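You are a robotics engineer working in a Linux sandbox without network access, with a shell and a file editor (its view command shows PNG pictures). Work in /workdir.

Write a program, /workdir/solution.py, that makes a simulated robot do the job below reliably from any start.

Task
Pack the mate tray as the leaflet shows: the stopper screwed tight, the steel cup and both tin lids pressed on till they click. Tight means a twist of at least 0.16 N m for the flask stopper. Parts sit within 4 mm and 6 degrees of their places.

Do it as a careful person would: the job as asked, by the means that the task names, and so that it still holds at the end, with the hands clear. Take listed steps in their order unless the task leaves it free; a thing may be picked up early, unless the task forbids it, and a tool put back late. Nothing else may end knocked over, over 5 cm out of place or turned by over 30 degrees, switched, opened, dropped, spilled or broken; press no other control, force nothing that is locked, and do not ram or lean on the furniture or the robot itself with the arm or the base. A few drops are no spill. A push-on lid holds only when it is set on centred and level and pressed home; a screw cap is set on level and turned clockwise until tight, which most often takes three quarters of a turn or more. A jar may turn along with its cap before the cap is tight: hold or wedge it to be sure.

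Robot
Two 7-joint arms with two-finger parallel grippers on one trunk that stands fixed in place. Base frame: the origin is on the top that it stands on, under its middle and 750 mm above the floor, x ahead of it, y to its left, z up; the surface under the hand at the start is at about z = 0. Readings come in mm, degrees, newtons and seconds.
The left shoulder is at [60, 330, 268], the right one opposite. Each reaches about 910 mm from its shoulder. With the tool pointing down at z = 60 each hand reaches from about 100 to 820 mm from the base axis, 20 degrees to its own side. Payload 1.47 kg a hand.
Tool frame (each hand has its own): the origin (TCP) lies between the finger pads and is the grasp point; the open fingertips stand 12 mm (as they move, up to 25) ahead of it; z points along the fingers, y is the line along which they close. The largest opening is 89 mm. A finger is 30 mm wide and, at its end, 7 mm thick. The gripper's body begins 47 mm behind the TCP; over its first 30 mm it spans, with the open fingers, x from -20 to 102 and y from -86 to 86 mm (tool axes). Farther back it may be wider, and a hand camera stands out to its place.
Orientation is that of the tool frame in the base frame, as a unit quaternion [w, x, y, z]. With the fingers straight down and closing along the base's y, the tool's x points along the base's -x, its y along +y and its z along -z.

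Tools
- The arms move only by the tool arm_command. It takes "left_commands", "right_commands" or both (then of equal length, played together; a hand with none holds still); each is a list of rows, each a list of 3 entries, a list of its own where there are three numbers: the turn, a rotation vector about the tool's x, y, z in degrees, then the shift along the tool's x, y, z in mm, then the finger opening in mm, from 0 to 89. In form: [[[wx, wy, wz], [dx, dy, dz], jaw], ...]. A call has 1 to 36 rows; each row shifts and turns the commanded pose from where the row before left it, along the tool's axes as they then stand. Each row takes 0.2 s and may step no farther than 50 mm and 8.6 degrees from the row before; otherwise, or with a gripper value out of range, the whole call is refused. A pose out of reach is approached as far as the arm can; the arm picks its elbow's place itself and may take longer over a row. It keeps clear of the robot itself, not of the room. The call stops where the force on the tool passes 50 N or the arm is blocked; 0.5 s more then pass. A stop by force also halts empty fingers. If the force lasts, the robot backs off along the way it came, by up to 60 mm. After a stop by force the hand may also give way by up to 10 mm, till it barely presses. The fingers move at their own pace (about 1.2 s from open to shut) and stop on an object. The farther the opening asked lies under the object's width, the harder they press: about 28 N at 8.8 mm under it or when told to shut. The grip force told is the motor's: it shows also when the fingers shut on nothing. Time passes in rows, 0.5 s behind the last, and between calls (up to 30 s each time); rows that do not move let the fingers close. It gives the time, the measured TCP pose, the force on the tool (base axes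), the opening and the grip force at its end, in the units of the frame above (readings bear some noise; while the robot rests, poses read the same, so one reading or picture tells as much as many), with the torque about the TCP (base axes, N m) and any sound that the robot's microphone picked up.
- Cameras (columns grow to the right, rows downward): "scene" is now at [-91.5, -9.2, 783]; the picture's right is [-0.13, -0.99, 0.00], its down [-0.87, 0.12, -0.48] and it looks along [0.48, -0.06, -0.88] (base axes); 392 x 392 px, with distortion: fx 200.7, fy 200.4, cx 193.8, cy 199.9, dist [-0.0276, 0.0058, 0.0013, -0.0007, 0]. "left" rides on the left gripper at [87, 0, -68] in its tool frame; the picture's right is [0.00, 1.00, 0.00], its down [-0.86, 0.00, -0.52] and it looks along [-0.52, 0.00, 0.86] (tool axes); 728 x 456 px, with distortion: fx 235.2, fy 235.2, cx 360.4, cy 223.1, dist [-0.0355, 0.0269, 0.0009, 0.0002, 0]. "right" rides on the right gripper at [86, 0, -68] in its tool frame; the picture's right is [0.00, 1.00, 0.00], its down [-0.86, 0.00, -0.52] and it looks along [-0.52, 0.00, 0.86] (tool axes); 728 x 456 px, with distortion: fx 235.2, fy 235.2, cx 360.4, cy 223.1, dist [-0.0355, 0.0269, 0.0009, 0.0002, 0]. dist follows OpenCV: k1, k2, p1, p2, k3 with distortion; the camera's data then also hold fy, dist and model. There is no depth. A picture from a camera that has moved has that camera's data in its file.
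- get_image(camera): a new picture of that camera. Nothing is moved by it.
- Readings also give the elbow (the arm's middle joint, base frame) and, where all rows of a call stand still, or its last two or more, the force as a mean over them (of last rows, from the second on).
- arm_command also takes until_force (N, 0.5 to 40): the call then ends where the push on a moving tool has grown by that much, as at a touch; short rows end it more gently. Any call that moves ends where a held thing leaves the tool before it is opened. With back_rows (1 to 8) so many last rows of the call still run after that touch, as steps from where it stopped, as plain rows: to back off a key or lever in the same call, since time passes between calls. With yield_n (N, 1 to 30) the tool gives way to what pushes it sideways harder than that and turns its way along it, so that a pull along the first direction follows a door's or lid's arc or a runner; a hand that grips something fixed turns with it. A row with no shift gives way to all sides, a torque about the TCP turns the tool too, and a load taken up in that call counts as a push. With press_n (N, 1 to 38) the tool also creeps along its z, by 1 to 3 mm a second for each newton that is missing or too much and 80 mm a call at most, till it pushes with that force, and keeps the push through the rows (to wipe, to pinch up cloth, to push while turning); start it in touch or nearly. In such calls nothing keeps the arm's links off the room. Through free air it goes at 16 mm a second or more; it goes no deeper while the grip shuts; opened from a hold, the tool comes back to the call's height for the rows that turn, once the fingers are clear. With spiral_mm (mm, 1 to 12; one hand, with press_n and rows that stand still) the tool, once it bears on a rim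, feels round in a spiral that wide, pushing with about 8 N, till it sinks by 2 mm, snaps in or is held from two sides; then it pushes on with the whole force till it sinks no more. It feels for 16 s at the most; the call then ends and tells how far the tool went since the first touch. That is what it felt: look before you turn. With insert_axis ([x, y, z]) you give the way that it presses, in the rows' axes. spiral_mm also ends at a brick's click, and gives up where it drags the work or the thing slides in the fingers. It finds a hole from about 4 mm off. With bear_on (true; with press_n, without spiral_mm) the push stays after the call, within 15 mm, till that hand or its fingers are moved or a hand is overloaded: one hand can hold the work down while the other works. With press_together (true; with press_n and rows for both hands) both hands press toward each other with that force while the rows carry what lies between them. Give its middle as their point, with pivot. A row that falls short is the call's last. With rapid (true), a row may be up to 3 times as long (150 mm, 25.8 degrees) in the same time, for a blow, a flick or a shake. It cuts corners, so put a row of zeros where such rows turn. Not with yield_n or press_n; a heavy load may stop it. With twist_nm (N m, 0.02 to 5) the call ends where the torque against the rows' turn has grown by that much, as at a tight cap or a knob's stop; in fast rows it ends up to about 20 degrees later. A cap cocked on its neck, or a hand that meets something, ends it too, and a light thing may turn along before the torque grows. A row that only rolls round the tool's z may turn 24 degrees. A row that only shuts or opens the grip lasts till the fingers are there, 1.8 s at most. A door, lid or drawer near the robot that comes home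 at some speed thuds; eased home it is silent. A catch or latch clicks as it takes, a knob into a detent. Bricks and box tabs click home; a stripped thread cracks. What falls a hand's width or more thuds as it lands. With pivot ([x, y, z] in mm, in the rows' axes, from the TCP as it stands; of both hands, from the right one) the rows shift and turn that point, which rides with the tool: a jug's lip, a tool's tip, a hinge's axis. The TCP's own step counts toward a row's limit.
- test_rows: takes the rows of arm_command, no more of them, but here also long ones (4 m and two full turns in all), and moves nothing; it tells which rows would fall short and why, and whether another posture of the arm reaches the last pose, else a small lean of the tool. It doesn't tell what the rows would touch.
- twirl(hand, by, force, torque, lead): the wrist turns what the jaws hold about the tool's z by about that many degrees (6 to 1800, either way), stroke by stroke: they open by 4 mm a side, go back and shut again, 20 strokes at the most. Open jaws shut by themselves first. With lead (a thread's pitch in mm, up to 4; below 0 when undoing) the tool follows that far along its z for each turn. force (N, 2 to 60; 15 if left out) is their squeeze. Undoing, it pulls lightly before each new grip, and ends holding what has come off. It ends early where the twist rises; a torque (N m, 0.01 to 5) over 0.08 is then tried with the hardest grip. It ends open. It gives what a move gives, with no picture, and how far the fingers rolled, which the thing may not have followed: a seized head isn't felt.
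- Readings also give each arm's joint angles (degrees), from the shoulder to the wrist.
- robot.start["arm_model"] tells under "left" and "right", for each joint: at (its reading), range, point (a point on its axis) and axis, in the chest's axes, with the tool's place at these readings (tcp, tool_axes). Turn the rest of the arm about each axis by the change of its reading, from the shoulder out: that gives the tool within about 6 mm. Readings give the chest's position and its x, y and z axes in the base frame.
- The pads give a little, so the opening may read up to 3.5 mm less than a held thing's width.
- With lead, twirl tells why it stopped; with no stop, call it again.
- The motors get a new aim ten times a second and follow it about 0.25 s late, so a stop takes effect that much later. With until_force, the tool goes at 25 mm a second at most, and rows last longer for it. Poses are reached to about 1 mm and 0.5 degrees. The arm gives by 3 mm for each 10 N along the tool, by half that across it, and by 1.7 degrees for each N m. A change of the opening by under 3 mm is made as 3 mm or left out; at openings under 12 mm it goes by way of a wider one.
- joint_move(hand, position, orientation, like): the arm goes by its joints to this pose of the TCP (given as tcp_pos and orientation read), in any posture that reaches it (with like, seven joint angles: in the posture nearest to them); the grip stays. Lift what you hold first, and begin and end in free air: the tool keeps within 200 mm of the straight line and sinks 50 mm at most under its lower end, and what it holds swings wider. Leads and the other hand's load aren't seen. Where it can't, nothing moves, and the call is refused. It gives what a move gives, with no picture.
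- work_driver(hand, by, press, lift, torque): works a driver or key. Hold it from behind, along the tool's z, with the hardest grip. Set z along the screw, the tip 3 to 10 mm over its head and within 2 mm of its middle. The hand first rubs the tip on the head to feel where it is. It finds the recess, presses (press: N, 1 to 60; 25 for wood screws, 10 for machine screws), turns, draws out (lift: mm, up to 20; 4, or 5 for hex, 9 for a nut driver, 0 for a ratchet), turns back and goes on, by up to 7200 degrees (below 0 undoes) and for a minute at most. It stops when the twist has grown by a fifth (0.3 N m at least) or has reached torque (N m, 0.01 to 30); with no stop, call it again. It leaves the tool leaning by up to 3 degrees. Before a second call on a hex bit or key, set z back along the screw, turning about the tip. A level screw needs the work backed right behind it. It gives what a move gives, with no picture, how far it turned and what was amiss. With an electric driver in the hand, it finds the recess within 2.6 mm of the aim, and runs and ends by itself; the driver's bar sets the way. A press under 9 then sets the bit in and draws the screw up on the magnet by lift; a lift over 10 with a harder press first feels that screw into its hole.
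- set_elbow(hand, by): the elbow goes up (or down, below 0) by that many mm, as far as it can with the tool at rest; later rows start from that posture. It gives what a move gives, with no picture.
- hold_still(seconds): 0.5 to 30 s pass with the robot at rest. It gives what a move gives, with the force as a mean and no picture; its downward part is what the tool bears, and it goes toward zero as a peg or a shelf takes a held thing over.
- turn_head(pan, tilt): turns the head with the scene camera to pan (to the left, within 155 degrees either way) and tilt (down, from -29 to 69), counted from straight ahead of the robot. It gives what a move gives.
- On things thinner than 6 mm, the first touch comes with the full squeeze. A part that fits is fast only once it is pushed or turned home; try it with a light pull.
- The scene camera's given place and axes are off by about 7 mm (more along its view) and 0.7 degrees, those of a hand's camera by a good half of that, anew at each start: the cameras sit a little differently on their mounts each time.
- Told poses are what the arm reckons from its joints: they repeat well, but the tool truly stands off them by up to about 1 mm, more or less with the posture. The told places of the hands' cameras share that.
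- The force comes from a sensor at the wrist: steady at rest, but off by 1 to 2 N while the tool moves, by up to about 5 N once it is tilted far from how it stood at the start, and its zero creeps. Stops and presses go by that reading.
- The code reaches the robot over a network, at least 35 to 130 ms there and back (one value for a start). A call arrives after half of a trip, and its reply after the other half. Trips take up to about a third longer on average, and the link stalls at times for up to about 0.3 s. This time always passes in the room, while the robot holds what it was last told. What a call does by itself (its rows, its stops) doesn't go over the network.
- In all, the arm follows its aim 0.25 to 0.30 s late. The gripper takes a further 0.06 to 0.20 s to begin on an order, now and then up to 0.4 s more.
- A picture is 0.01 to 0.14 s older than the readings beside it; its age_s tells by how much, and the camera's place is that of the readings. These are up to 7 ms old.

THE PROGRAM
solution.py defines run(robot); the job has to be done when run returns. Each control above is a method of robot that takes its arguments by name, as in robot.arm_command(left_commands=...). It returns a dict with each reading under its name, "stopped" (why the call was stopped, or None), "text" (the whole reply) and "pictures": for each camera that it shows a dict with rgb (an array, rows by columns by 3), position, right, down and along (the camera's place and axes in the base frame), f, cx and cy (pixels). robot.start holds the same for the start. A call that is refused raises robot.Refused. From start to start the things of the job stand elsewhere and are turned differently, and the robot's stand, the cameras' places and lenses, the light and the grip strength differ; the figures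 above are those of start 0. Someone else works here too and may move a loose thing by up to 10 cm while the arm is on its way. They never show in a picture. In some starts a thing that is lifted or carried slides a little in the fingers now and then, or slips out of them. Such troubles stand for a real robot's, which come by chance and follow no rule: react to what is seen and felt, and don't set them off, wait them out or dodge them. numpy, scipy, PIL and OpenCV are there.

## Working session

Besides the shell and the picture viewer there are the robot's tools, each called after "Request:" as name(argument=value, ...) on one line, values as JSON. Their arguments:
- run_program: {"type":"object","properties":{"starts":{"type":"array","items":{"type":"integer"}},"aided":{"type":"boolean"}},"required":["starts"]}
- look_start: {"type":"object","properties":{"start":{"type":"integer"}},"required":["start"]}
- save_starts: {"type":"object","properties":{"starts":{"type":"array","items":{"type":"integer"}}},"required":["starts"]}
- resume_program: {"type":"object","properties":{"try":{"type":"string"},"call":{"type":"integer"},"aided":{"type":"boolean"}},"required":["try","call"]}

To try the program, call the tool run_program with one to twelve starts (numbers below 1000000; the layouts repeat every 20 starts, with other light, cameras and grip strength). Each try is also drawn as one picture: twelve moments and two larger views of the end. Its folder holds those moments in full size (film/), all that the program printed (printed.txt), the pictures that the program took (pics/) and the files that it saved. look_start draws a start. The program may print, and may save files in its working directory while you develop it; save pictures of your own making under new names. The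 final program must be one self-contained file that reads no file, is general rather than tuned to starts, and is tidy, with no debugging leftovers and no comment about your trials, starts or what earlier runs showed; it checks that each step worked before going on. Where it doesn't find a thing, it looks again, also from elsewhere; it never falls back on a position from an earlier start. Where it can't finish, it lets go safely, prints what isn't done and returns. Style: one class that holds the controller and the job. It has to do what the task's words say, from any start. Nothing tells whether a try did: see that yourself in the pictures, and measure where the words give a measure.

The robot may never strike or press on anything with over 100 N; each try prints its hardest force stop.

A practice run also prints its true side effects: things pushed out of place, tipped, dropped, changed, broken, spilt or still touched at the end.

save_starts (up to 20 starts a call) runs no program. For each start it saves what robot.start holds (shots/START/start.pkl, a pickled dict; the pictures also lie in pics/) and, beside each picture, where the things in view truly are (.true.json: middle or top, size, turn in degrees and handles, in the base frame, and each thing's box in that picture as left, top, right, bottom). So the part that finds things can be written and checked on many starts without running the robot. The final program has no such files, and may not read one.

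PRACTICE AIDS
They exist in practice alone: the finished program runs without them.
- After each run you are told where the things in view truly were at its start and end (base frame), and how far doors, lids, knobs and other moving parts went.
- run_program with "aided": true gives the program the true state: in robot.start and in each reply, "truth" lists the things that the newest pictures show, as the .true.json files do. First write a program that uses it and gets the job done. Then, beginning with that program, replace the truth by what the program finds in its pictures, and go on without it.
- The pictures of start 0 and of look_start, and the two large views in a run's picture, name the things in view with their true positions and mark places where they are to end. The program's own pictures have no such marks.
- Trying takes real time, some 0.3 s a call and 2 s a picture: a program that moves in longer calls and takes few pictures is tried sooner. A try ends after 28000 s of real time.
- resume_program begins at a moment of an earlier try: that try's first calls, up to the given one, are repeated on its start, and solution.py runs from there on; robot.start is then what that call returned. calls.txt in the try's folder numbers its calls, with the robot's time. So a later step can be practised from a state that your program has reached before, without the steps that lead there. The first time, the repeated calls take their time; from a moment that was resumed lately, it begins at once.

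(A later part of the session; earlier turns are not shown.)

```bash
cd /workdir; cat src/1_geometry.py src/2_things.py src/3_arms.py
```

```text
"""Packs the mate tray as its leaflet shows.

The parts are found by their colours and measured by fitting their edges in the
hand cameras' pictures. Lengths are in mm and angles in degrees; a pose is a
4 x 4 matrix, and a part's origin lies in the middle of its foot.
"""
from contextlib import suppress
from functools import lru_cache
from itertools import product
from types import SimpleNamespace as Record

import cv2
import numpy as np
from scipy.optimize import least_squares
from scipy.spatial.transform import Rotation


# ---------------------------------------------------------------- geometry

def pose(x=0.0, y=0.0, z=0.0, rx=0.0, ry=0.0, rz=0.0):
    """The pose with this shift and this rotation vector."""
    matrix = np.eye(4)
    matrix[:3, :3] = cv2.Rodrigues(np.radians([rx, ry, rz], dtype=float))[0]
    matrix[:3, 3] = x, y, z
    return matrix


def apply(matrix, points):
    return np.asarray(points, float) @ matrix[:3, :3].T + matrix[:3, 3]


def inverse(matrix):
    return np.linalg.inv(matrix)


def turn_of(matrix):
    return Rotation.from_matrix(matrix[:3, :3]).as_rotvec(degrees=True)


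def yaw_of(matrix):
    return np.degrees(np.arctan2(matrix[1, 0], matrix[0, 0]))


def lean_of(matrix):
    return np.degrees(np.arccos(np.clip(matrix[2, 2], -1, 1)))


def wrap(angle, period=360.0):
    return (angle + period / 2) % period - period / 2


def gap_between(first, second):
    """The level distance between two poses."""
    return np.linalg.norm(first[:2, 3] - second[:2, 3])


def box(x0, x1, y0, y1, z0, z1):
    """A solid is: whether it is round, its middle, and its half sizes."""
    return [0, (x0 + x1) / 2, (y0 + y1) / 2, (z0 + z1) / 2,
            abs(x1 - x0) / 2, abs(y1 - y0) / 2, abs(z1 - z0) / 2]


def drum(radius, z0, z1):
    return [1, 0, 0, (z0 + z1) / 2, radius, radius, (z1 - z0) / 2]


def dot(first, second):
    return np.einsum("...i,...i", first, second)


def distance_to(solids, points):
    """The signed distance from each point to the nearest of the solids."""
    offset = np.abs(points.T[:, None] - solids.T[1:4, :, None])
    over, is_round = offset - solids.T[4:7, :, None], solids[:, 0] > 0
    over[0, is_round] = np.hypot(*offset[:2, is_round]) - solids[is_round, 4:5]
    over[1, is_round] = -1e3
    return (np.linalg.norm(np.maximum(over, 0), axis=0) + np.minimum(over.max(0), 0)).min(0)


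def hidden_by(solids, eye, points, grow):
    """Which sight lines from the eye to the points pass through the solids."""
    start, half = (eye - solids[:, 1:4]).T[..., None], solids.T[4:7, :, None] + grow
    ray = (points - eye + 1e-9).T.copy()[:, None]
    first, second = (-half - start) / ray, (half - start) / ray
    enter, leave = np.minimum(first, second).max(0), np.maximum(first, second).min(0)
    square = (ray[:2] ** 2).sum(0)
    nearest = -(start[:2] * ray[:2]).sum(0) / square
    chord = nearest ** 2 - ((start[:2] ** 2).sum(0) - half[0] ** 2) / square
    chord = np.where(solids[:, :1] > 0, np.sqrt(np.maximum(chord, 0)), np.inf)
    enter, leave = np.maximum(enter, nearest - chord), np.minimum(leave, nearest + chord)
    return ((enter < leave) & (enter < 1) & (leave > 0)).any(0)


def skin_of(solids, pitch):
    """Points all over the solids' surfaces."""
    points = []
    for is_round, *numbers in solids:
        middle, half = np.array(numbers[:3]), np.array(numbers[3:])
        axes = [np.linspace(-1, 1, int(np.ceil(2 * h / pitch)) + 1) for h in half]
        unit = np.stack(np.meshgrid(*axes), -1).reshape(-1, 3)
        unit = unit[np.abs(unit).max(1) > 0.999]
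        if is_round:
            radius = np.maximum(np.hypot(unit[:, 0], unit[:, 1]), 1e-9)
            unit[:, :2] *= (np.abs(unit[:, :2]).max(1) / radius)[:, None]
        points.append(middle + unit * half)
    return np.vstack(points)


def line(start, end, pitch=3.0):
    """An edge is a list of points, each with the edge's direction there."""
    start, end = np.array(start, float), np.array(end, float)
    length = np.linalg.norm(end - start)
    count = max(int(length / pitch), 1)
    points = start + np.outer((np.arange(count) + 0.5) / count, end - start)
    return np.c_[points, np.tile((end - start) / length, (count, 1))]


def loop(*corners):
    return np.vstack([line(a, b) for a, b in zip(corners, corners[1:] + corners[:1])])


def frame(x0, x1, y0, y1, z):
    return loop((x0, y0, z), (x1, y0, z), (x1, y1, z), (x0, y1, z))


def ring(radius, z, x=0.0, y=0.0):
    angle = np.linspace(0, 2 * np.pi, max(int(2.2 * radius), 20), endpoint=False)
    cos, sin, zero = np.cos(angle), np.sin(angle), 0 * angle
    return np.c_[x + radius * cos, y + radius * sin, z + zero, -sin, cos, zero]


def patch(radius, z0, z1, first, last):
    """The outline of a label on a drum, between two angles."""
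    rim = [(radius * np.cos(angle), radius * np.sin(angle)) for angle in np.radians(np.linspace(first, last, 14))]
    return loop(*[(x, y, z0) for x, y in rim], *[(x, y, z1) for x, y in reversed(rim)])


def flank_edges(flank, eye):
    """The two outlines of a drum's flank (radius, lowest z, highest z), as seen from the eye."""
    radius, low, high = flank
    share = radius / max(np.hypot(eye[0], eye[1]), 1e-6)
    if share > 0.97:
        return []
    angles = np.arctan2(eye[1], eye[0]) + np.arccos(share) * np.array([-1, 1])
    return [line((x, y, low), (x, y, high)) for x, y in zip(radius * np.cos(angles), radius * np.sin(angles))]


def belly_edges(belly, eye):
    """The outline of an ellipsoid (radius, half height, middle, lowest z, highest z), as seen from the eye."""
    radius, half, middle, low, high = belly
    stretch = np.array([radius, radius, half])
    toward = (eye - (0, 0, middle)) / stretch
    distance = np.linalg.norm(toward)
    circle = ring(radius, 0) @ np.kron(np.eye(2), np.linalg.svd([toward])[2][::-1])
    points = (circle[:, :3] / radius * np.sqrt(1 - distance ** -2) + toward / distance ** 2) * stretch + (0, 0, middle)
    return [np.c_[points, circle[:, 3:] * stretch / radius][(points[:, 2] > low) & (points[:, 2] < high)]]


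def project(lens, camera, points):
    """The pixels at which a camera at this pose shows the points."""
    local = camera[:3, :3].T @ points.reshape(-1, 3).T - (camera[:3, 3] @ camera[:3, :3])[:, None]
    x, y = np.clip(local[:2] / np.maximum(local[2], 1e-3), -9, 9).reshape(2, *points.shape[:-1])
    fx, fy, cx, cy, k1, k2, p1, p2, k3 = lens
    square = x * x + y * y
    gain = 1 + square * (k1 + square * (k2 + square * k3))
    return np.stack([fx * (x * gain + 2 * p1 * x * y + p2 * (square + 2 * x * x)) + cx,
                     fy * (y * gain + p1 * (square + 2 * y * y) + 2 * p2 * x * y) + cy], -1)


def sample(image, pixels):
    """The image's values at a two-dimensional array of pixels; zero outside of it."""
    return cv2.remap(image, np.clip(pixels, -9, 9999).astype(np.float32), None, cv2.INTER_LINEAR)


# ---------------------------------------------------------------- the things

def shape(solids, edges=(), flanks=(), spots=None, repeat=0, pitch=12.0, **more):
    """A thing's model.

    solids: what it takes up; edges, flanks: the lines that a picture shows of it;
    spots: for each of its colours, points that show it; repeat: the turn after
    which it looks the same, 0 for a round thing.
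    """
    solids = np.array(solids, float)
    low, high = (solids[:, 1:4] - solids[:, 4:]).min(0), (solids[:, 1:4] + solids[:, 4:]).max(0)
    return Record(solids=solids, skin=skin_of(solids, pitch), low=low, high=high, middle=(low + high) / 2,
                  edges=list(edges), flanks=flanks, repeat=repeat,
                  spots={colour: np.vstack(points) for colour, points in (spots or {}).items()}, **more)


def dots(radius, z, up=1.0, out=0.0, count=8, x=0.0):
    """A circle of spots; each is a point and the way that it faces."""
    angle = np.linspace(0, 2 * np.pi, count, endpoint=False)
    cos, sin, one = np.cos(angle), np.sin(angle), np.ones(count)
    return np.c_[x + radius * cos, radius * sin, z * one, out * cos, out * sin, up * one]


def girdle(radius, *heights, count=8, x=0.0):
    return np.vstack([dots(radius, z, 0, 1, count, x) for z in heights])


def grid(xs, ys, z, facing=(0, 0, 1)):
    return np.array([(x, y, z, *facing) for x in xs for y in ys], float)


def fence(x, y, z, up=0.0):
    """Spots that face outward from the four sides of a rectangle."""
    shares = np.array([-0.8, 0, 0.8])
    return np.vstack([spots for side in (-1, 1) for spots in (grid([side * x], shares * y, z, (side, 0, up)),
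                                                              grid(shares * x, [side * y], z, (0, side, up)))])


def ground(radius):
    return [dots(radius + 10, 0, 0.3, 1, 12)]


def tray_shape():
    return shape(
        [box(-88, 88, -72, 72, 0, 8), box(-88, -78, -72, 72, 0, 44), box(46, 88, -72, 72, 0, 44),
         box(-88, 88, -72, -62, 0, 44), box(-88, 88, 62, 72, 0, 44)],
        [frame(-87.9, 87.9, -71.9, 71.9, 44), frame(-78, 46, -62, 62, 44),
         ring(6.7, 44, 73, 32), ring(6.7, 44, 73, -32)],
        spots={"cherry": [grid((-82, 82), (-66, 0, 66), 44), grid((-40, 0, 40), (-66, 66), 44), fence(88, 72, 10)],
               "table": [fence(98, 82, 0, 0.3)]}, repeat=360)


def divider_shape(colour, notched, grip_x):
    faces = [loop((-66, y, 2), (-66, y, 41), (-61, y, 46), (61, y, 46), (66, y, 41), (66, y, 2),
                  (64, y, 0), (-64, y, 0)) for y in (-2, 2)]
    notch = [line((x, y, 23), (x, y, notched), 1.5) for x in (-2.4, 2.4) for y in (-2, 2)]
    ends = [line((side * x, -1.6, z), (side * x, 1.6, z), 0.5) for x, z in ((61, 46), (66, 41), (66, 2))
            for side in (-1, 1)]
    return shape([box(-66, 66, -2, 2, 0, 41), box(-61, 61, -2, 2, 0, 46)], faces + notch + ends,
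                 spots={colour: [grid((-60, -36, -12, 12, 36, 60), [2 * side], z, (0, side, 0))
                                 for side in (-1, 1) for z in (5, 23, 40)]},
                 repeat=180, width=4, grip=(grip_x, 53), jaw=22, pinches=[(46, x) for x in (-62, -51, -40, 40, 51, 62)])


def tin_shape(colour, filling):
    labels = girdle(28.6, 54, 66, count=24)
    return shape([drum(28.5, 0, 78), drum(25.5, 78, 87)],
                 [ring(25.5, 87.3), ring(23.55, 87.7), ring(28.6, 77.8), ring(28.6, 0.4),
                  patch(28.6, 51.3, 68.6, 37, 143), patch(28.6, 51.3, 68.6, -143, -37)],
                 [(28.5, 2, 77)],
                 {colour: [girdle(28.5, 4, 24, 46, 74), dots(20, 0, -1), labels[np.abs(labels[:, 4]) < 0.55]],
                  filling: [dots(12, 86, 1, 0, 5)], "label": [labels[np.abs(labels[:, 4]) > 0.65]],
                  "table": ground(28.5)},
                 repeat=180, width=57, grip=(0, 80), jaw=80, pinches=[(57, 30)])


def lid_shape(colour):
    return shape([drum(28.4, 0, 12), drum(8, 12, 26)],
                 [ring(27.8, 12.1), ring(7.9, 25.1), ring(28.3, 0.2)],
                 spots={colour: [dots(23, 12, count=12), dots(4, 26, count=3), dots(23, 2, -1, count=12)],
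                        "table": ground(28.4)},
                 width=16, grip=(0, 40), jaw=40, pinches=[(57, -2)])


def leaflet_shape():
    face = [grid(xs, [-96 + 0.577 * z], z, (0, -0.87, 0.5))
            for xs, z in (((-200, -130, -60, 0, 60, 130, 200), 7), ((-203, -90, 10, 203), 50), ((-203, 203), 110))]
    beside = [grid((-200, -130, -60, 0, 60, 130, 200), [-108], 0),
              *(grid([222 * side], (-90, -50), 0, (side, -1, 0.3)) for side in (-1, 1))]
    steps = [0, 7, 14, *range(22, 287, 22)]
    return shape([box(-210, 210, -96 + 0.577 * low, 96, 0, high) for low, high in zip(steps, steps[1:])],
                 spots={"white": face, "table": beside}, repeat=360)


def parked_arm_shape(side):
    return shape([box(-50, 50, 0, 110 * side, 215, 430), box(-65, 60, -50, 50, 300, 650),
                  box(-40, 110, -100, 100, 490, 650), box(100, 560, -90, 90, 320, 700)], repeat=360, pitch=30)


SHAPES = {
    "tray": tray_shape(),
    "pale divider": divider_shape("pale", 46, 0),
    "blue divider": divider_shape("blue", 0, -23),
    "gourd": shape([drum(20.5, 0, 10), drum(25, 10, 58), drum(27.5, 18, 52), drum(29, 28, 42), drum(24, 58, 75)],
                   [ring(24, 75.7), ring(20.3, 75.3), ring(24.1, 62.3), ring(20.3, 0)],
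                   [(28.8, 49.5, 32.3, 2, 60)],
                   {"orange": [girdle(25, 14), girdle(28.8, 32), girdle(26.5, 50), dots(12, 0, -1)],
                    "black": [dots(12, 75, count=5)], "table": ground(29)},
                   width=48, grip=(0, 81), jaw=76, pinches=[(58, 30)]),
    "sugar tin": tin_shape("red", "white"),
    "yerba tin": tin_shape("green", "leaf"),
    "sugar lid": lid_shape("red"),
    "yerba lid": lid_shape("green"),
    "flask": shape([drum(29, 0, 129), drum(24, 129, 152)],
                   [ring(24, 151.8), ring(29.1, 128), ring(29.1, 1), ring(15.4, 150.2)],
                   [(29, 3, 127)],
                   {"teal": [girdle(29, 5, 45, 85, 123), dots(20, 0, -1)],
                    "white": [dots(19.5, 152)], "table": ground(29)},
                   width=58, grip=(0, 132), jaw=82, pinches=[(58, 35), (58, 62), (58, 95)]),
    "stopper": shape([drum(14.3, 0, 12), drum(18.6, 12, 27.5)],
                     [ring(18.6, 26.6), ring(8.1, 28.4), ring(14.3, 0.5), ring(18.6, 12.5)],
                     spots={"black": [dots(14, 27), girdle(18.6, 20)], "red": [dots(3, 28, count=4)],
                            "table": ground(18.6)},
                     width=38, grip=(0, 38), jaw=62, pinches=[(29, -4)]),
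    "cup": shape([drum(27.2, 0, 34)], [ring(26.7, 35)], [(27.1, 1, 33)],
                 {"steel": [dots(22, 35, count=12), dots(9, 35, count=4), dots(22, 0, -1, count=12)],
                  "table": ground(27.2)},
                 width=55, grip=(0, 36), jaw=80, pinches=[(55, -3)]),
    "brush": shape([drum(6, 0, 41), drum(1.5, 41, 72), drum(6.2, 72, 128)],
                   [ring(6.4, 126.6), ring(6.4, 74), ring(6.2, 39.4), ring(5.9, 2)],
                   [(6.5, 74, 126), (6, 2, 40)],
                   {"yellow": [girdle(3, 78, 93, 108, 123, count=4)], "steel": [girdle(3, 6, 20, 34, count=4)]},
                   width=13, grip=(0, 112), jaw=36, pinches=[(12, 5), (12, 26), (12, 42), (13, 87), (13, 115)]),
    "straw": shape([drum(5.8, 0, 41), drum(3.5, 41, 140), drum(6, 102, 120), box(-4, 4, -8, 3, 140, 159)],
                   [ring(5.7, 119.3), ring(5.6, 102), ring(5.6, 39.6), ring(5.5, 1)],
                   [(5.8, 103, 119), (3.25, 42, 101), (3.4, 121, 132), (5.6, 1, 39)],
                   {"brass": [girdle(3, 104, 111, 118, count=4)],
                    "steel": [girdle(3, 4, 20, 36, count=4), girdle(1, 48, 65, 82, 99, 123, 135, count=4)]},
                   repeat=360, width=12, grip=(0, 120), jaw=36, pinches=[(12, 5), (12, 26), (12, 42), (7, 66), (12, 111)]),
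    "block": shape([box(-50, 50, -25, 25, 0, 40)], [frame(-50, 50, -25, 25, 40)],
                   spots={"cherry": [grid((-44, -8, 8, 44), (-19, 19), 40), fence(50, 25, 10)],
                          "table": [fence(60, 35, 0, 0.3)]}, repeat=360),
    "stand": shape([box(-55, 55, -34, 34, 0, 6)]
                   + [box(-55, 55, y - 3.1, y + 3.1, 0, 17) for y in (-26, -14, 14, 26)],
                   [frame(-55, 55, y - 3.1, y + 3.1, 17) for y in (-26, -14, 14, 26)]
                   + [frame(-55, 55, -34, 34, z) for z in (0.5, 6)],
                   spots={"shaded": [grid((-48, -16, 16, 48), (-28, 0, 28), 12)], "table": [fence(66, 45, 0, 0.3)]},
                   repeat=360),
    "leaflet": leaflet_shape(),
    "carton": shape([box(-65, 65, -30, 30, 0, 105)],
                    spots={"carton": [grid((-58, -20, 20, 58), (-23, 23), 105), fence(65, 30, 12), fence(65, 30, 92)],
                           "table": [fence(75, 40, 0, 0.3)]}, repeat=180),
    "mast": shape([drum(52, 0, 60), box(-70, 25, -25, 25, 0, 130), box(-110, 5, -20, 20, 0, 600)],
                  repeat=360),
    "left base": shape([drum(64, 0, 12), drum(50, 0, 330), box(-85, 0, -22, 22, 0, 60)], repeat=360),
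    "left arm": parked_arm_shape(-1),
    "right arm": parked_arm_shape(1),
    "wall": shape([box(-900, 900, 0, 20, 0, 600)], repeat=360, pitch=300),
}
SHAPES["right base"] = SHAPES["left base"]

# The leaflet's steps: each part, what takes it, its place there, and how deep it goes in.
STEPS = {
    "pale divider": ("tray", pose(-16, 0, 8), 36),
    "blue divider": ("tray", pose(-16, 0, 8, rz=90), 46),
    "gourd": ("tray", pose(-48, -32, 8), 46),
    "sugar tin": ("tray", pose(16, -32, 8), 46),
    "yerba tin": ("tray", pose(16, 32, 8), 46),
    "sugar lid": ("sugar tin", pose(z=78), 10),
    "yerba lid": ("yerba tin", pose(z=78), 10),
    "flask": ("tray", pose(-48, 32, 8), 46),
    "stopper": ("flask", pose(z=140), 12),
    "cup": ("flask", pose(z=137), 32),
    "brush": ("tray", pose(73, 32, 8), 36),
    "straw": ("tray", pose(73, -32, 8), 36),
}

# The parts that can't stand alone, and their places in their holders.
HOLDERS = {
    "pale divider": ("stand", pose(0, -20, 6), 11),
    "blue divider": ("stand", pose(0, 20, 6), 11),
    "brush": ("block", pose(27, 0, 6), 34),
    "straw": ("block", pose(-27, 0, 6), 34),
}

# What is to be found on the table; large things come first, so that they aren't taken for small ones.
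LOOSE = ("leaflet", "tray", "carton", "flask", "sugar tin", "yerba tin", "gourd", "block", "stand",
         "sugar lid", "yerba lid", "stopper", "cup")

# How far over its place a part may come to rest before it is fastened.
SEATED = {"sugar lid": 6, "yerba lid": 6, "stopper": 10.5, "cup": 8}

# For fallen parts: how the tool may be tilted, and how far its fingertips may reach past the part's middle.
FLAT_BITES = (0, 24), (0, 12), (0, 5), (0, 1.5)
ROUND_BITES = (0, 12), (0, 3.5), (-15, 12), (15, 12), (-30, 12), (30, 12)


def finger_reach(opening):
    """How far the fingertips stand ahead of the TCP."""
    return np.interp(opening, (0, 16, 38, 57, 70, 80, 89), (25, 25.3, 24, 21.5, 18.5, 15.3, 12))


@lru_cache(maxsize=None)
def gripper_shape(opening):
    """Fingers, links, body and camera in the tool's frame; the camera comes last."""
    tip, half = finger_reach(opening), opening / 2
    elbow_y, elbow_z = np.interp(opening, (0, 57, 89), (52, 77, 87)), np.interp(opening, (0, 57, 89), (-36, -52, -68))
    solids = []
    for side in (-1, 1):
        solids += [box(-15.5, 15.5, side * half, side * (half + 7), tip - 42, tip),
                   box(-9, 9, side * half, side * (half + 14), tip - 42, tip - 8),
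                   box(-15, 15, side * half, side * (half + 19), tip - 58, tip - 38),
                   box(-8, 8, side * half, side * (half + elbow_y + 19) / 2, tip - 60, (tip - 38 + elbow_z) / 2 + 3),
                   box(-8, 8, side * half, side * elbow_y, elbow_z - 20, elbow_z + 6)]
    return shape(solids + [box(-22, 22, -54, 54, -80, -47), box(-38, 38, -54, 54, -200, -80),
                           box(-60, -30, -22, 22, -122, -76), box(30, 104, -23, 23, -125, -60)], repeat=360)


def room_around(model, place, others, most=30.0):
    """The least distance from a shape to the other (shape, pose) pairs; below zero where they overlap."""
    skin = apply(place, model.skin)
    for other, where in others:
        local = apply(inverse(where), skin)
        if np.maximum(local.min(0) - other.high, other.low - local.max(0)).max() < most:
            most = min(most, distance_to(other.solids, local).min(),
                       distance_to(model.solids, apply(inverse(place) @ where, other.skin)).min())
    return most


def grips_of(name, tilt):
    """The tool's poses for holding a part from above, in the part's frame."""
    model = SHAPES[name]
    tip, (x, z) = finger_reach(model.width), model.grip
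    return [pose(rz=yaw) @ pose(x, 0, z - tip + abs(tilt) / 10, ry=tilt) @ DOWN
            @ pose(np.clip(tilt / 3, -9, 9), 0, -tip) for yaw in range(0, 360, 180 if "divider" in name else 15)]


def righted(name, place):
    """A part's pose once it is gripped from above: the fingers stand a leaning divider up."""
    if "divider" not in name or lean_of(place) > 35:
        return place
    return place @ pose(z=42, rx=-np.degrees(np.arctan2(place[2, 1], place[2, 2]))) @ pose(z=-42)


def heading_of(name, place):
    """The direction in which a fallen part lies."""
    x, y, _ = place[:3, 0 if "divider" in name else 2]
    return np.degrees(np.arctan2(y, x))


def pinches_of(name, place):
    """The tool's poses for picking up a fallen part, in the part's frame, each with its width and its bite."""
    flat = "divider" in name
    sag = 23 * abs(place[2, 2]) - 0.5 if flat else 0  # how far a divider's lower edge lies under its middle
    for width, along in SHAPES[name].pinches:
        point = apply(place, (along, 0, 23) if flat else (0, 0, along))
        for turn in range(0, 360, 180 if flat or abs(place[2, 2]) < 0.98 else 15):
            level = pose(rz=heading_of(name, place) + turn)
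            span = np.abs(level[:3, 1] @ place[:3, 1:3]) @ (4, width) if flat else width
            for tilt, depth in FLAT_BITES if flat else ROUND_BITES:
                tool = pose(*point) @ level @ pose(ry=tilt) @ DOWN
                bite = min((point[2] - 0.2 - 15.5 * abs(tool[2, 0])) / -tool[2, 2], depth)
                if bite > max(sag, 0):
                    yield inverse(place) @ tool @ pose(z=bite - finger_reach(span)), span, bite - sag


# ---------------------------------------------------------------- the arms

DOWN = pose(ry=180)
OTHER = {"left": "right", "right": "left"}


def pose_from(position, axes):
    matrix = pose(*position)
    left, _, right = np.linalg.svd(np.transpose(axes))
    matrix[:3, :3] = left @ right
    return matrix


def arm_of(start, hand):
    model = start["arm_model"][hand]
    chest = pose_from(start["chest position"], start["chest axes"])
    axes = np.array(model["axis"])
    return Record(chest=chest, tool=pose_from(model["tcp"], model["tool_axes"]),
                  points=np.array(model["point"]), axes=axes / np.linalg.norm(axes, axis=1)[:, None],
                  at=np.array(model["at"]), base=apply(chest, model["point"][0]) * (1, 1, 0),
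                  side=1 if hand == "right" else -1)


def posture(arm, angles):
    """The tool's pose, and the joints' points and axes, at these joint angles."""
    carried, points, axes = arm.chest, [], []
    for point, axis, change in zip(arm.points, arm.axes, angles - arm.at):
        points.append(apply(carried, point))
        axes.append(carried[:3, :3] @ axis)
        turn = pose(0, 0, 0, *(axis * change))
        turn[:3, 3] = point - turn[:3, :3] @ point
        carried = carried @ turn
    return carried @ arm.tool, np.array(points), np.array(axes)


def bearing_of(arm, target):
    """The direction from the arm's base to a pose."""
    x, y, _ = target[:3, 3] - arm.base
    return np.degrees(np.arctan2(y, x))


def around(arm, bearing, radius, height, turn=180.0):
    """A downward tool pose around the arm's base; a turn of 180 has the camera outward."""
    return pose(*arm.base, rz=bearing) @ pose(radius, 0, height, rz=turn) @ DOWN


def angles_for(arm, target, spare=0.0):
    """The joint angles that reach a pose with the elbow up, or None."""
    bearing, free = bearing_of(arm, target), [0, 1, 3, 4, 5, 6]
    yaw = np.degrees(np.arctan2(-target[0, 1], target[1, 1]))
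    angles = np.array([arm.side * bearing, 0, 0, 110, 0, 70, arm.side * (bearing - yaw) - 165])
    for _ in range(25):
        tool, points, axes = posture(arm, angles)
        error = np.r_[target[:3, 3] - tool[:3, 3], 200 * np.radians(turn_of(target @ inverse(tool)))]
        if np.linalg.norm(error) < 0.2:
            angles[6] = wrap(angles[6])
            low, high = (-165, -105, -90, 40, -130, -80, -170), (165, 105, 90, 179, 130, 168, 170)
            return angles if np.all((angles - spare > low) & (angles + spare < high)) else None
        slope = np.vstack([np.cross(axes, tool[:3, 3] - points).T, 200 * axes.T])[:, free]
        step = np.degrees(np.linalg.solve(slope.T @ slope + 20 * np.eye(6), slope.T @ error))
        angles[free] += step * min(1, 25 / np.abs(step).max())
    return None


def links_of(arm, angles):
    """Points along the middle of the upper arm, the forearm and the wrist."""
    points = posture(arm, angles)[1]
    return np.vstack([np.linspace(points[a], points[b], 6) for a, b in ((1, 3), (3, 4), (4, 6))])


def rows_between(start, goal, jaw, step, turn_step=8.0):
    """The rows that carry the tool straight from one pose to another."""
    turn, shift = turn_of(inverse(start) @ goal), goal[:3, 3] - start[:3, 3]
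    count = int(np.ceil(max(np.linalg.norm(shift) / step, np.linalg.norm(turn) / turn_step, 1)))
    return [[(turn / count).tolist(),
             ((start @ pose(0, 0, 0, *(turn * index / count)))[:3, :3].T @ shift / count).tolist(), jaw]
            for index in range(count)]


def raised(matrix, by):
    return pose(z=by) @ matrix


def at_height(matrix, height):
    return raised(matrix, height - matrix[2, 3])


def upright(matrix, pivot):
    """The pose, tipped about the pivot till its z points up."""
    axis = np.cross(matrix[:3, 2], (0, 0, 1))
    turn = axis / max(np.linalg.norm(axis), 1e-9) * lean_of(matrix)
    return pose(*pivot, *turn) @ pose(*-pivot) @ matrix


def give_of(arm, angles):
    """How far the tool is pushed from its aim by each newton from below."""
    tool, points, axes = posture(arm, angles)
    levers = np.cross(axes, tool[:3, 3] - points)[:4]
    return levers.T @ (levers[:, 2] * (0.9e-6, 1.1e-6, 1.0e-6, 1.5e-6)) + (0, 0, 0.25)


def meeting(side, first, second, roll):
    """The pose of a part in the air at which two grips on it come from the two arms; side is the first one's."""
    across = side * (first[:3, 2] - second[:3, 2])
    ahead = np.cross(across, 0.01 * first[:3, 0] - first[:3, 2] - second[:3, 2])
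    axes = np.array([ahead, across, np.cross(ahead, across)])
    turn = pose_from((0, 0, 0), (axes / np.linalg.norm(axes, axis=1)[:, None]).T)
    return pose(380, 0, 320, ry=roll) @ turn @ pose(*-(first[:3, 3] + second[:3, 3]) / 2)
```

```bash
cd /workdir; cat src/6_robot.py
```

```text
# ---------------------------------------------------------------- the controller

OPEN, SHUT = 89, 0
CRUISE = 200      # whatever travels stays above this height
PARKED = 125      # an idle arm is turned outward by this much
HOVER = 60        # a hand looks and lifts this far over its grip
ATTEMPTS = 10     # tries for each part
STANDOFF = 90     # hands that meet in the air close in from this far
SPARE = 6         # what a plan leaves over at the arm's limits
OUTLOOKS = (420, 180), (360, 110), (360, -110)    # distance and turn of the hands for pictures of the whole table
MIDDLE = 320, 0   # where both hands work best
STILL = [0, 0, 0], [0, 0, 0]

# How far a part that lies too close to something is pushed, and how the tool may be tilted for that.
PUSH_LENGTHS = 50, 90
PUSH_TILTS = (0, 0), (-18, 0), (18, 0), (0, -20), (-38, 0), (38, 0)

# Where a part is tried next, if it doesn't go in at its measured place.
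OFFSETS = [(0, 0)] + [pose(rz=turn)[:2, 0] * reach
                      for reach, first in ((1.2, 0), (2.3, 30)) for turn in range(first, 360, 60)]
SLOT_OFFSETS = (0, 0), (-1.2, 0), (1.2, 0), (0, 0.9), (0, -0.9), (-2.4, 0), (2.4, 0), (-3.6, 0), (3.6, 0)


class Refusal(RuntimeError):
    """A move can't be made."""


class MateTrayPacker:
    """Finds the parts and packs them one by one, checking each step.

    A step that goes wrong raises RuntimeError; it is then tried again after a new look.
    """

    def __init__(self, robot):
        self.robot, self.now = robot, dict(robot.start)
        self.arms = {hand: arm_of(robot.start, hand) for hand in OTHER}
        self.mounts = {hand: pose() for hand in OTHER}
        self.aims = {hand: self.tool(hand) for hand in OTHER}
        self.jaws = {hand: OPEN for hand in OTHER}
        self.places = {"mast": pose(), **{f"{hand} base": pose(*self.arms[hand].base) for hand in OTHER}}
        self.seats = {name: (host, seat) for name, (host, seat, _) in HOLDERS.items()}
        self.tables = {}
        self.calibrated = False
        self.held = None
        self.packed = []
        self.attempt = None
        self.failures = []
        self.efforts = {}
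        self.clicked = False

    # ------------------------------------------------------------ moving

    def call(self, control, **arguments):
        try:
            self.now = getattr(self.robot, control)(**arguments)
        except self.robot.Refused as refusal:
            raise Refusal(f"{control} was refused: {refusal}") from None
        self.clicked |= "snap" in str(self.now.get("heard"))
        return self.now["stopped"]

    def tool(self, hand):
        w, x, y, z = self.now[f"{hand}_orientation"]
        return pose_from(self.now[f"{hand}_tcp_pos"], Rotation.from_quat([x, y, z, w]).as_matrix().T)

    def angles(self, hand):
        return np.array(self.now[f"{hand}_joint angles"])

    def play(self, hand, rows, **options):
        """Runs rows with one hand, and tells why they were stopped, if they were."""
        for first in range(0, len(rows), 36):
            if self.call("arm_command", **{f"{hand}_commands": rows[first:first + 36]}, **options):
                break
        for turn, shift, _ in rows:
            self.aims[hand] = self.aims[hand] @ pose(*shift, *turn)
        if self.now["stopped"] or "yield_n" in options:
            self.aims[hand] = self.tool(hand)
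        return self.now["stopped"]

    def head_for(self, hand, goal, step, turn_step=8.0, **options):
        return self.play(hand, rows_between(self.aims[hand], goal, self.jaws[hand], step, turn_step), **options)

    def move(self, hand, goal, step=35.0, turn_step=8.0, **options):
        """Goes straight to a pose through free air."""
        stopped = self.head_for(hand, goal, step, turn_step, **options)
        if stopped or np.linalg.norm(self.tool(hand)[:3, 3] - goal[:3, 3]) > 6:
            self.aims[hand] = self.tool(hand)
            raise RuntimeError(f"the {hand} hand fell short: {stopped}")

    def creep(self, hand, goal):
        """Goes among the things, slowly enough to stop at a touch."""
        self.move(hand, goal, 5.0, 3.0, until_force=5)

    def settle(self, hand, goal):
        """Goes to a pose nearby as exactly as the arm can."""
        self.swing(hand, goal, self.angles(hand))

    def set_jaws(self, hand, opening):
        self.jaws[hand] = opening
        self.play(hand, [[*STILL, opening]])

    def swing(self, hand, goal, angles):
        x, y, z, w = Rotation.from_matrix(goal[:3, :3]).as_quat()
        if self.call("joint_move", hand=hand, position=goal[:3, 3].tolist(),
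                     orientation=[w, x, y, z], like=angles.tolist()):
            self.aims[hand] = self.tool(hand)
            raise RuntimeError(f"the {hand} arm was stopped: {self.now['stopped']}")
        self.aims[hand] = goal

    def load(self, hand):
        return self.held if self.held and self.held.hand == hand else None

    def aloft(self, hand, tool, load):
        """The pose over this one, drawn in as far as reach demands, that passes over all parts."""
        arm, lowest = self.arms[hand], tool[2, 3] - 25
        if load:
            lowest = min(lowest, apply(tool @ load.pose, SHAPES[load.name].skin)[:, 2].min())
        above = raised(tool, max(CRUISE - lowest, 0))
        inward = pose(*pose(rz=bearing_of(arm, tool))[:3, 0] * -20)
        for _ in range(6):
            if self.elbow_room(hand, above) < 45 or (gap_between(pose(*arm.base), above) > 560
                                                     and angles_for(arm, raised(above, 12)) is None):
                above = inward @ above
        return above

    def room(self, tool, opening, load=None, ignore=None):
        """How far a hand and its load stay from the things."""
        things = [(SHAPES[name], place) for name, place in self.places.items() if name != ignore]
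        room = room_around(gripper_shape(round(opening)), tool, things)
        return room_around(SHAPES[load.name], tool @ load.pose, things, room) if load else room

    def elbow_room(self, hand, tool, opening=60):
        """How far a hand stays from the other arm, while that one is parked."""
        other, arm = OTHER[hand], self.arms[OTHER[hand]]
        things = [(SHAPES[f"{other} {part}"], pose(*arm.base, rz=turn))
                  for part, turn in (("arm", -PARKED * arm.side), ("base", 0))]
        return room_around(gripper_shape(round(opening)), tool, things, 45.0)

    def stance(self, hand, tool, spare=0):
        """The joint angles for a pose if the arm's links are free there, or None."""
        arm = self.arms[hand]
        angles = angles_for(arm, tool, spare / 2)
        if angles is None:
            return None
        links = links_of(arm, angles)
        wrist = links[12:][links[12:, 2] < 430]
        if len(wrist) and np.linalg.norm(wrist[:, :2] - arm.base[:2], axis=1).min() < 137 + spare:
            return None
        for name in ("mast", "wall", "leaflet"):
            if name in self.places and distance_to(
                    SHAPES[name].solids, apply(inverse(self.places[name]), links)).min() < 58 + spare:
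                return None
        return angles

    def legs(self, hand, start, goal, margin):
        """Poses with joint angles for a swing between two postures, or None if something is in its way."""
        arm, load = self.arms[hand], self.load(hand)
        change = np.abs(goal - start)
        tools = [posture(arm, angles)[0]
                 for angles in np.linspace(start, goal, int(max(change[:6].max() / 4, change[6] / 15)) + 3)]
        rooms = [min(self.room(tool, self.jaws[hand], load), self.elbow_room(hand, tool) - 20) for tool in tools]
        if min(rooms) < min(margin, rooms[0] - 1, rooms[-1] - 1):
            return None
        tilted = load and lean_of(tools[-1] @ DOWN) > 8 > max(lean_of(tools[end] @ load.pose) for end in (0, -1))
        count = int(max(change[0] / 100, change[6] / 60 if tilted else 0)) + 1
        legs = []
        for angles in np.linspace(start, goal, count + 1)[1:]:
            tool = posture(arm, angles)[0]
            if tilted:
                tool = upright(tool @ load.pose, tool[:3, 3]) @ inverse(load.pose)
            legs.append((tool, angles))
        return legs

    def travel(self, hand, goal):
        """Rises, swings over the things and comes straight down to a pose."""
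        self.park(OTHER[hand])
        self.rise(hand)
        self.swing_to(hand, self.aloft(hand, goal, self.load(hand)))
        if self.tool(hand)[2, 3] > goal[2, 3] + 3:
            self.move(hand, goal)

    def rise(self, hand):
        above = self.aloft(hand, self.tool(hand), self.load(hand))
        if above[2, 3] > self.tool(hand)[2, 3] + 5:
            self.move(hand, above)

    def detours(self, hand, tool):
        """Postures near a pose that lead away from the wall, the mast and the other arm."""
        arm, postures = self.arms[hand], []
        bearing, radius = bearing_of(arm, tool), gap_between(pose(*arm.base), tool)
        for turn, distance in ((0, 360), (-15, np.clip(radius, 330, 600)), (-15, 400), (-30, max(radius, 260))):
            detour = around(arm, bearing + turn * np.sign(bearing), distance, max(tool[2, 3], 320))
            detour[:3, :3] = pose(rz=turn * np.sign(bearing))[:3, :3] @ tool[:3, :3]
            postures.append(angles_for(arm, detour))
        return [angles for angles in postures if angles is not None]

    def routes(self, hand, goal):
        """The free ways to a pose, the straight one first; each is a list of poses with joint angles."""
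        start, end = self.angles(hand), angles_for(self.arms[hand], goal)
        leaving, coming = self.detours(hand, self.tool(hand)), self.detours(hand, goal)
        routes = [[], *([via] for via in coming + leaving), *([a, b] for a in leaving for b in coming)]
        for margin, route in product((20, 10), routes) if end is not None else ():
            legs = [self.legs(hand, *pair, margin) for pair in zip([start, *route], [*route, end])]
            if None not in legs:
                yield sum(legs, [])[:-1] + [(goal, end)]

    def swing_to(self, hand, goal):
        """Swings to a pose, by a detour if need be."""
        for route in self.routes(hand, goal):
            with suppress(Refusal):
                for tool, angles in route:
                    self.swing(hand, tool, angles)
                return
        raise Refusal(f"the {hand} hand has no free way")

    def park(self, hand):
        arm = self.arms[hand]
        rest = around(arm, -PARKED * arm.side, 440, 335)
        if gap_between(self.tool(hand), rest) > 20:
            self.rise(hand)
            self.swing_to(hand, rest)

    # ------------------------------------------------------------ looking

    def look(self, hand):
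        self.call("hold_still", seconds=0.5)
        picture = self.robot.get_image(camera=hand)["pictures"][hand]
        gripper = gripper_shape(max(round(self.now[f"{hand}_opening"]), 11))
        view = view_of(picture, hand, [(gripper.solids[:-1], self.tool(hand))])
        view.camera = view.told @ self.mounts[hand]
        return view

    def scene(self):
        """Where all things are, the held part included."""
        if self.held:
            return {**self.places, self.held.name: self.tool(self.held.hand) @ self.held.pose}
        return dict(self.places)

    def with_contents(self, name, place):
        """The places of a thing and of all that sits in it."""
        places = {name: place}
        for part, (host, seat) in self.seats.items():
            if host == name:
                places.update(self.with_contents(part, place @ seat))
        return places

    def put(self, name, place):
        self.places.update(self.with_contents(name, place))
        if name == "leaflet":
            self.places["wall"] = pose(place[0, 3] + 97, rz=-90)

    def measure(self, views, name, span=4.0):
        """Measures a thing near its known place; tells how much of it is in sight, and what share is confirmed."""
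        places, start = self.scene(), self.places[name]
        standing = lean_of(start) < 1
        pivot = start if standing else pose(*apply(start, SHAPES[name].middle))
        turn = 0.0 if standing and (name == "straw" or not SHAPES[name].repeat) else 3.0
        end_on = standing and "divider" in name and all(
            abs(apply(inverse(start), view.camera[:3, 3])[1]) < 35 for view in views)
        spans = (0 if end_on else span, span, 0, 0, 0, turn)
        places[name] = best_shift(views, name, places, pivot, lattice(spans, (0.8, 0.8, 1, 1, 1, 1.5)))
        seen, share = fit_edges(views, places, {name: (pivot, (3, 3, 0.7, 0.25, 0.25, turn) if name == "tray" else spans)})[name]
        if name == "tray":
            places[name] = at_height(upright(places[name], apply(places[name], (0, 0, SHAPES[name].high[2]))), 0)
        return places[name], seen, share

    def confirm(self, views, name, span=4.0):
        place, seen, share = self.measure(views, name, span)
        if share < 0.35:
            raise RuntimeError(f"the {name} isn't where it was expected")
        if seen > 40:
            self.put(name, place)

    def measure_held(self, view):
        """Measures how the held part sits in the fingers, where it may slide down or tip; tells whether that worked."""
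        name, tool, places = self.held.name, self.tool(self.held.hand), self.scene()
        view, pads = without_edges(view, places, name), tool @ pose(z=finger_reach(self.held.width) - 8)
        pivot = upright(pads @ DOWN, pads[:3, 3])
        slide = 0 if "divider" in name else 10  # a divider is seen end on, and shows only its side shift
        spans = (0, 1, slide, 0, 12 if SHAPES[name].high[2] > 50 else 0, 0)
        places[name] = best_shift([view], name, places, pivot, lattice(spans, (1, 0.5, 1, 1, 1, 1)))
        leeway = np.where(spans, (1, 0.7, 1, 1, 1, 1), (0.1, 0, 0, 0.3, 0.1, 0.1))
        _, share = fit_edges([view], places, {name: (pivot, leeway)})[name]
        if share > 0.3:
            self.held.pose = inverse(tool) @ places[name]
        return share > 0.3

    # ------------------------------------------------------------ finding

    def views_of(self, hand, place):
        """Close pictures of a place from three sides."""
        arm, views = self.arms[hand], []
        bearing, radius = bearing_of(arm, place), gap_between(pose(*arm.base), place)
        for turn in (180, 60, -60):
            for height, inward in ((225, 0), (225, 60), (290, 0), (290, 80), (300, 160)):
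                tool = around(arm, bearing, max(radius - inward, 250 + inward), height, turn)
                if (self.stance(hand, tool, SPARE) is not None and self.room(tool, OPEN, self.load(hand)) > 25
                        and self.elbow_room(hand, tool, OPEN) > 40):
                    with suppress(Refusal):
                        self.travel(hand, tool)
                        views.append(self.look(hand))
                        break
< truncated lines 304-367 >
... each in found if each.colours > 0.43), key=lambda each: each.colours * each.edges,
                   default=None)

    def find(self, views, name, area=WHOLE_TABLE, astray=False):
        """Searches the pictures for a thing; tells whether they show it.

        A thing that has gone astray may have fallen over, and gets a close look where it seems to be.
        """
        best = self.likeliest(views, name, area, astray and name in STEPS)
        if astray and best and (best.edges < 0.45 or lean_of(best.place) > 3):
            spot = best.place @ pose(*SHAPES[name].middle)
            views += self.views_of(self.held.hand if self.held else "left" if spot[1, 3] > 0 else "right", spot)
            best = self.likeliest(views, name, area_around(spot, 120), name in STEPS)
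        if best is None or best.edges < 0.3:
            return False
        self.put(name, best.place)
        return True

    def seek(self, views, names, needed, astray=False):
        """Finds the things, looking from elsewhere while the pictures don't show all that are needed."""
        for outlook in (None, *OUTLOOKS[::-1]):
            if outlook:
                views += self.overview(*outlook)
            names = [name for name in names if not self.find(views, name, astray=astray) and name in needed]
            if not names:
                return
        raise RuntimeError(f"the {names[0]} is nowhere to be seen")

    def calibrate(self, views):
        """Fits the cameras' seats on the hands and the things' places to each other."""
        loose = {name: (place, (3, 3, 0, 0, 0, 2 if SHAPES[name].repeat and name != "straw" else 0))
                 for name, place in self.places.items() if SHAPES[name].edges}
        self.calibrated = True
        return fit_edges(views, self.places, loose, (6, 5, 4, 3, 2, 1.5, 1.5), self.mounts)

    def survey(self):
        """Finds all things on the table, first by their colours, then by their edges."""
        for hand in OTHER:
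            self.move(hand, at_height(self.tool(hand), 335))
        views = self.overview(*OUTLOOKS[0])
        self.seek(views, LOOSE, set(LOOSE) - {"carton"})
        for hand in reversed(self.arms):
            views += self.views_of(hand, self.places["tray"])
        self.calibrate(views)
        self.seek(views, [name for name in LOOSE if SHAPES[name].edges
                          and not self.find(views, name, area_around(self.places[name], 15))], LOOSE)
        return self.calibrate(views)

    def look_again(self, hand, name, spot):
        """Looks around the spot of a mishap, and searches for all that isn't where it was; tells what is missing."""
        views, missing = self.views_of(hand, spot), []
        things = [*(each for each in LOOSE if SHAPES[each].edges), name]
        for thing in sorted(dict.fromkeys(things), key=lambda each: each in self.places):
            if thing in self.packed or thing == name and (self.held or name == "stopper" and self.is_in_place(name)):
                continue
            if thing in self.places:
                place, seen, share = self.measure(views, thing)
                if share > 0.4 and seen > 30:
                    self.put(thing, place)
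                if share > 0.4 or gap_between(self.places[thing], spot) > 200 or seen < 60 and thing != name:
                    continue
            self.seats.pop(thing, None)
            if not self.find(views, thing, area_around(spot, 230), astray=True):
                missing.append(thing)
        return views, missing

    # ------------------------------------------------------------ planning

    def effort(self, load, tool, opening):
        """What it costs to bring a hand down to a pose to take or leave a load; infinite if that can't be done."""
        key = load.hand, opening, (np.round(tool, 2) + 0.0).tobytes()
        if key not in self.efforts:
            self.efforts[key] = self.effort_anew(load, tool, opening)
        return self.efforts[key]

    def effort_anew(self, load, tool, opening):
        hand, hover = load.hand, raised(tool, HOVER)
        if apply(tool, gripper_shape(round(opening)).skin)[:, 2].min() < 0:
            return np.inf
        angles = self.stance(hand, tool, SPARE)
        if angles is None or self.stance(hand, hover, SPARE) is None:
            return np.inf
        room, elbow_room = self.room(tool, opening, None, load.name), self.elbow_room(hand, tool, opening)
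        above = self.aloft(hand, hover, load)
        if room <= 2 or self.stance(hand, above) is None:
            return np.inf
        for share in (0, 0.3, 0.6, 1):
            between = hover + share * (above - hover)
            room = min(room, self.room(between, opening, None, load.name))
            elbow_room = min(elbow_room, self.elbow_room(hand, between, opening))
            if room <= 2 or elbow_room < 8 or (gap_between(hover, between) > 1
                                               and self.room(between, opening, load, load.name) < 6):
                return np.inf
        radius = gap_between(pose(*self.arms[hand].base), tool)
        failures = sum(hand == other and np.abs(tool - failed)[:3, :3].max() < 0.4 and gap_between(tool, failed) < 40
                       for other, failed in self.failures)
        return (5 * failures + 20 / room + (45 - elbow_room) ** 2 / 50 + max(abs(angles[6]) - 110, 0) / 25
                + max(abs(radius - 420) - 150, 0) / 50)

    def best_goal(self, load, goals):
        """The cheapest of the goals for a part in a hand, with its cost."""
        costs = []
        for goal in goals:
            tool = goal @ inverse(load.pose)
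            blind = (self.places["tray"] - tool)[:3, 3] @ tool[:3, 0]
            costs.append(self.effort(load, tool, load.width + 9) + max(blind, -30) / 25)
        return goals[np.argmin(costs)], min(costs)

    def best_transfer(self, name, source, goals, tilts):
        """The cheapest hand, grip and goal for carrying a part from the source to one of the goals, or None."""
        model, best = SHAPES[name], Record(cost=np.inf)
        jaw = model.jaw + 10 * (lean_of(source) > 12 and "divider" in name)
        source = righted(name, source)
        for tilt in tilts:
            level_grips = [grip for grip in grips_of(name, tilt) if abs((source @ grip)[2, 1]) < 0.14]
            for hand, grip in product(OTHER, level_grips):
                plan = Record(name=name, hand=hand, pose=inverse(grip), width=model.width, jaw=jaw)
                plan.cost = self.effort(plan, source @ grip, jaw) + abs(tilt) / 6
                if plan.cost < best.cost:
                    plan.goal, cost = self.best_goal(plan, goals)
                    plan.cost += cost + abs(wrap(yaw_of(plan.goal) - yaw_of(source))) / 200
                    best = min(best, plan, key=lambda each: each.cost)
            if best.cost < abs(tilt) / 6 + 4:
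                break
        return best if best.cost < np.inf else None

    def homes(self, name, exact):
        """A part's place in the tray, turned as the leaflet draws it or in any way that fits."""
        host, place, _ = STEPS[name]
        turn = SHAPES[name].repeat if exact or "divider" in name else 0
        return [self.places[host] @ place @ pose(rz=angle) for angle in range(0, 360, turn or 15)]

    def plan_packing(self, name, source):
        """A way to pack a part; if that is easy enough, turned just as the leaflet draws it."""
        tilts = (0, -15, 15, -25, 25) if STEPS[name][0] == "tray" else (0,)
        plan = self.best_transfer(name, source, self.homes(name, True), tilts)
        if SHAPES[name].repeat and (plan is None or plan.cost > 12):
            plan = self.best_transfer(name, source, self.homes(name, False), tilts)
        return plan

    def free_spots(self, name):
        """The best spots on the table for setting a part down."""
        points = np.array([(x, y, 10.0) for x in range(180, 481, 25) for y in range(-275, 276, 25)])
        room = np.min([distance_to(SHAPES[other].solids, apply(inverse(place), points))
                       for other, place in self.places.items() if other != name], axis=0)
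        merit = np.minimum(room, 95) - np.linalg.norm(points[:, :2] - MIDDLE, axis=1) / 15
        return [pose(*points[index, :2]) for index in np.argsort(-merit)[:12] if room[index] > 45]

    def plan_relay(self, name):
        """A way to stand a part on a free spot from which it can be packed, or None."""
        for spot in self.free_spots(name) if name not in HOLDERS else ():
            if self.plan_packing(name, spot):
                goals = [spot @ pose(rz=turn) for turn in range(0, 360, 15)]
                plan = self.best_transfer(name, self.places[name], goals, (0, -15, 15, -25, 25, -35, 35))
                if plan:
                    return plan
        return None

    def meeting_for(self, giving, taking):
        """A part's pose in the air at which one hand can give it to the other, with its cost."""
        grips = {each.hand: inverse(each.pose) for each in (giving, taking)}
        room = min(room_around(gripper_shape(round(giving.jaw)), grips[giving.hand] @ pose(z=-back),
                               [(gripper_shape(taking.jaw), grips[taking.hand])]) for back in (0, 20))
        for roll in (0, -30, 30, -60, 60, -90, 90, -120, 120, -150, 150, 180) if room > 2 else ():
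            place = meeting(self.arms[giving.hand].side, *grips.values(), roll)
            tools = [(hand, place @ grip @ pose(z=-back)) for hand, grip in grips.items() for back in (0, STANDOFF)]
            if all(tool[2, 2] < 0.1 and self.stance(hand, tool, 20) is not None for hand, tool in tools):
                return place, 20 / room
        return None, np.inf

    def pinchings(self, name, source):
        """The ways to pick up a part that has fallen over, the cheapest first."""
        plans = []
        for (pinch, width, bite), hand, play in product(pinches_of(name, source), OTHER, (16, 7)):
            plan = Record(name=name, hand=hand, pose=inverse(pinch), width=width, jaw=width + play)
            tool = raised(source @ pinch, 2)  # the fingertips may come down to what the part lies on
            plan.cost = self.effort(plan, tool, plan.jaw) + lean_of(tool @ DOWN) / 10 + 4 / bite + (16 - play) / 2
            if plan.cost < np.inf and self.room(tool, width - 4, None, name) > 0:
                plans.append(plan)
        return sorted(plans, key=lambda plan: plan.cost)

    def plan_handover(self, name):
        """A way for one hand to pick up a part that has fallen over and for the other to take it, or None."""
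        model, best = SHAPES[name], Record(cost=np.inf)
        for giving in self.pinchings(name, self.places[name]):
            for grip in grips_of(name, 0) if giving.cost < best.cost - 2 else ():
                square = np.abs(giving.pose[1, :3] @ grip[:3, :2]).max() > 0.99 or "divider" in name
                taking = Record(name=name, hand=OTHER[giving.hand], pose=inverse(grip),
                                width=model.width, jaw=model.jaw)
                place, cost = self.meeting_for(giving, taking) if square else (None, np.inf)
                if place is not None:
                    cost += giving.cost + min(self.best_goal(taking, self.homes(name, False))[1], 30)
                    if cost < best.cost:
                        best = Record(cost=cost, giving=giving, taking=taking, place=place)
        return best if best.cost < np.inf else None

    def room_for(self, name, place):
        """How far a part at this pose stays from the other things."""
        return room_around(SHAPES[name], place,
                           [(SHAPES[other], where) for other, where in self.places.items() if other != name])

    def plan_removal(self, name):
        """A way to lay a fallen part on a free spot, where it can be gripped anywhere, or None."""
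        model, source = SHAPES[name], self.places[name]
        for plan in self.pinchings(name, source)[:8]:
            lowest = min(apply(source, model.skin)[:, 2].min(),
                         apply(source @ inverse(plan.pose), gripper_shape(round(plan.width)).skin)[:, 2].min())
            lying = pose(*-apply(source, model.middle)[:2], 0.5 - lowest) @ source
            goals = [spot @ pose(rz=turn) @ lying for spot in self.free_spots(name) for turn in range(0, 360, 45)]
            goals = sorted(goals, key=lambda goal: -self.room_for(name, goal))[:24]
            if goals and self.room_for(name, goals[-1]) > 5:
                plan.goal, cost = self.best_goal(plan, goals)
                if cost < np.inf:
                    return plan
        return None

    def strokes(self, name, way, length):
        """The first and last tool poses with which shut fingers can push a part along the x of a frame."""
        part, fingers = [(SHAPES[name], self.places[name])], gripper_shape(SHUT)
        skin = apply(inverse(way) @ self.places[name], SHAPES[name].skin)
        for tilt, aside, turn in product(PUSH_TILTS, (0, -8, 8), range(0, 360, 90)):
            tool = pose(skin[:, 0].min() - 22, aside, 0, *tilt) @ pose(z=finger_reach(SHUT), rz=turn) @ DOWN
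            height, room = 1.5 - apply(tool, fingers.skin)[:, 2].min(), -np.inf
            while room <= 2 and height < skin[:, 2].max() - 2:
                path = [way @ pose(along, 0, height) @ tool for along in np.linspace(0, length + 10, 6)]
                room = min(self.room(each, SHUT, None, name) for each in path)
                height += max(2.1 - room, 3)
            if room > 2 and room_around(fingers, path[0], part) > 2 and any(
                    room_around(fingers, each, part) < -1.5 for each in path):
                yield path[0], path[-1]

    def plan_push(self, name):
        """A way to push a fallen part toward the open, best to where the fingers fit around it, or None."""
        source, pushes = self.places[name], []
        middle = apply(source, SHAPES[name].middle)[:2]
        for turn, length in product(range(0, 360, 15), PUSH_LENGTHS):
            way = pose(*middle, rz=heading_of(name, source) + turn)
            path = [pose(*way[:3, 0] * along) @ source for along in np.linspace(0, length, 5)]
            rooms = [self.room_for(name, place) for place in path]
            if min(rooms) > min(rooms[0], 0) - 1.5:
                merit = (40 * bool(self.pinchings(name, path[-1])) + rooms[-1] - abs(wrap(turn, 90)) / 3 - length / 10
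                         - np.linalg.norm(middle + length * way[:2, 0] - MIDDLE) / 10)
                pushes.append((merit, way, length))
        for _, way, length in sorted(pushes, key=lambda push: -push[0]):
            for (first, last), hand in product(self.strokes(name, way, length), OTHER):
                plan = Record(name=name, hand=hand, pose=inverse(first) @ source, first=first, last=last)
                if self.effort(plan, first, SHUT) < np.inf and self.effort(plan, last, SHUT) < np.inf:
                    return plan
        return None
```

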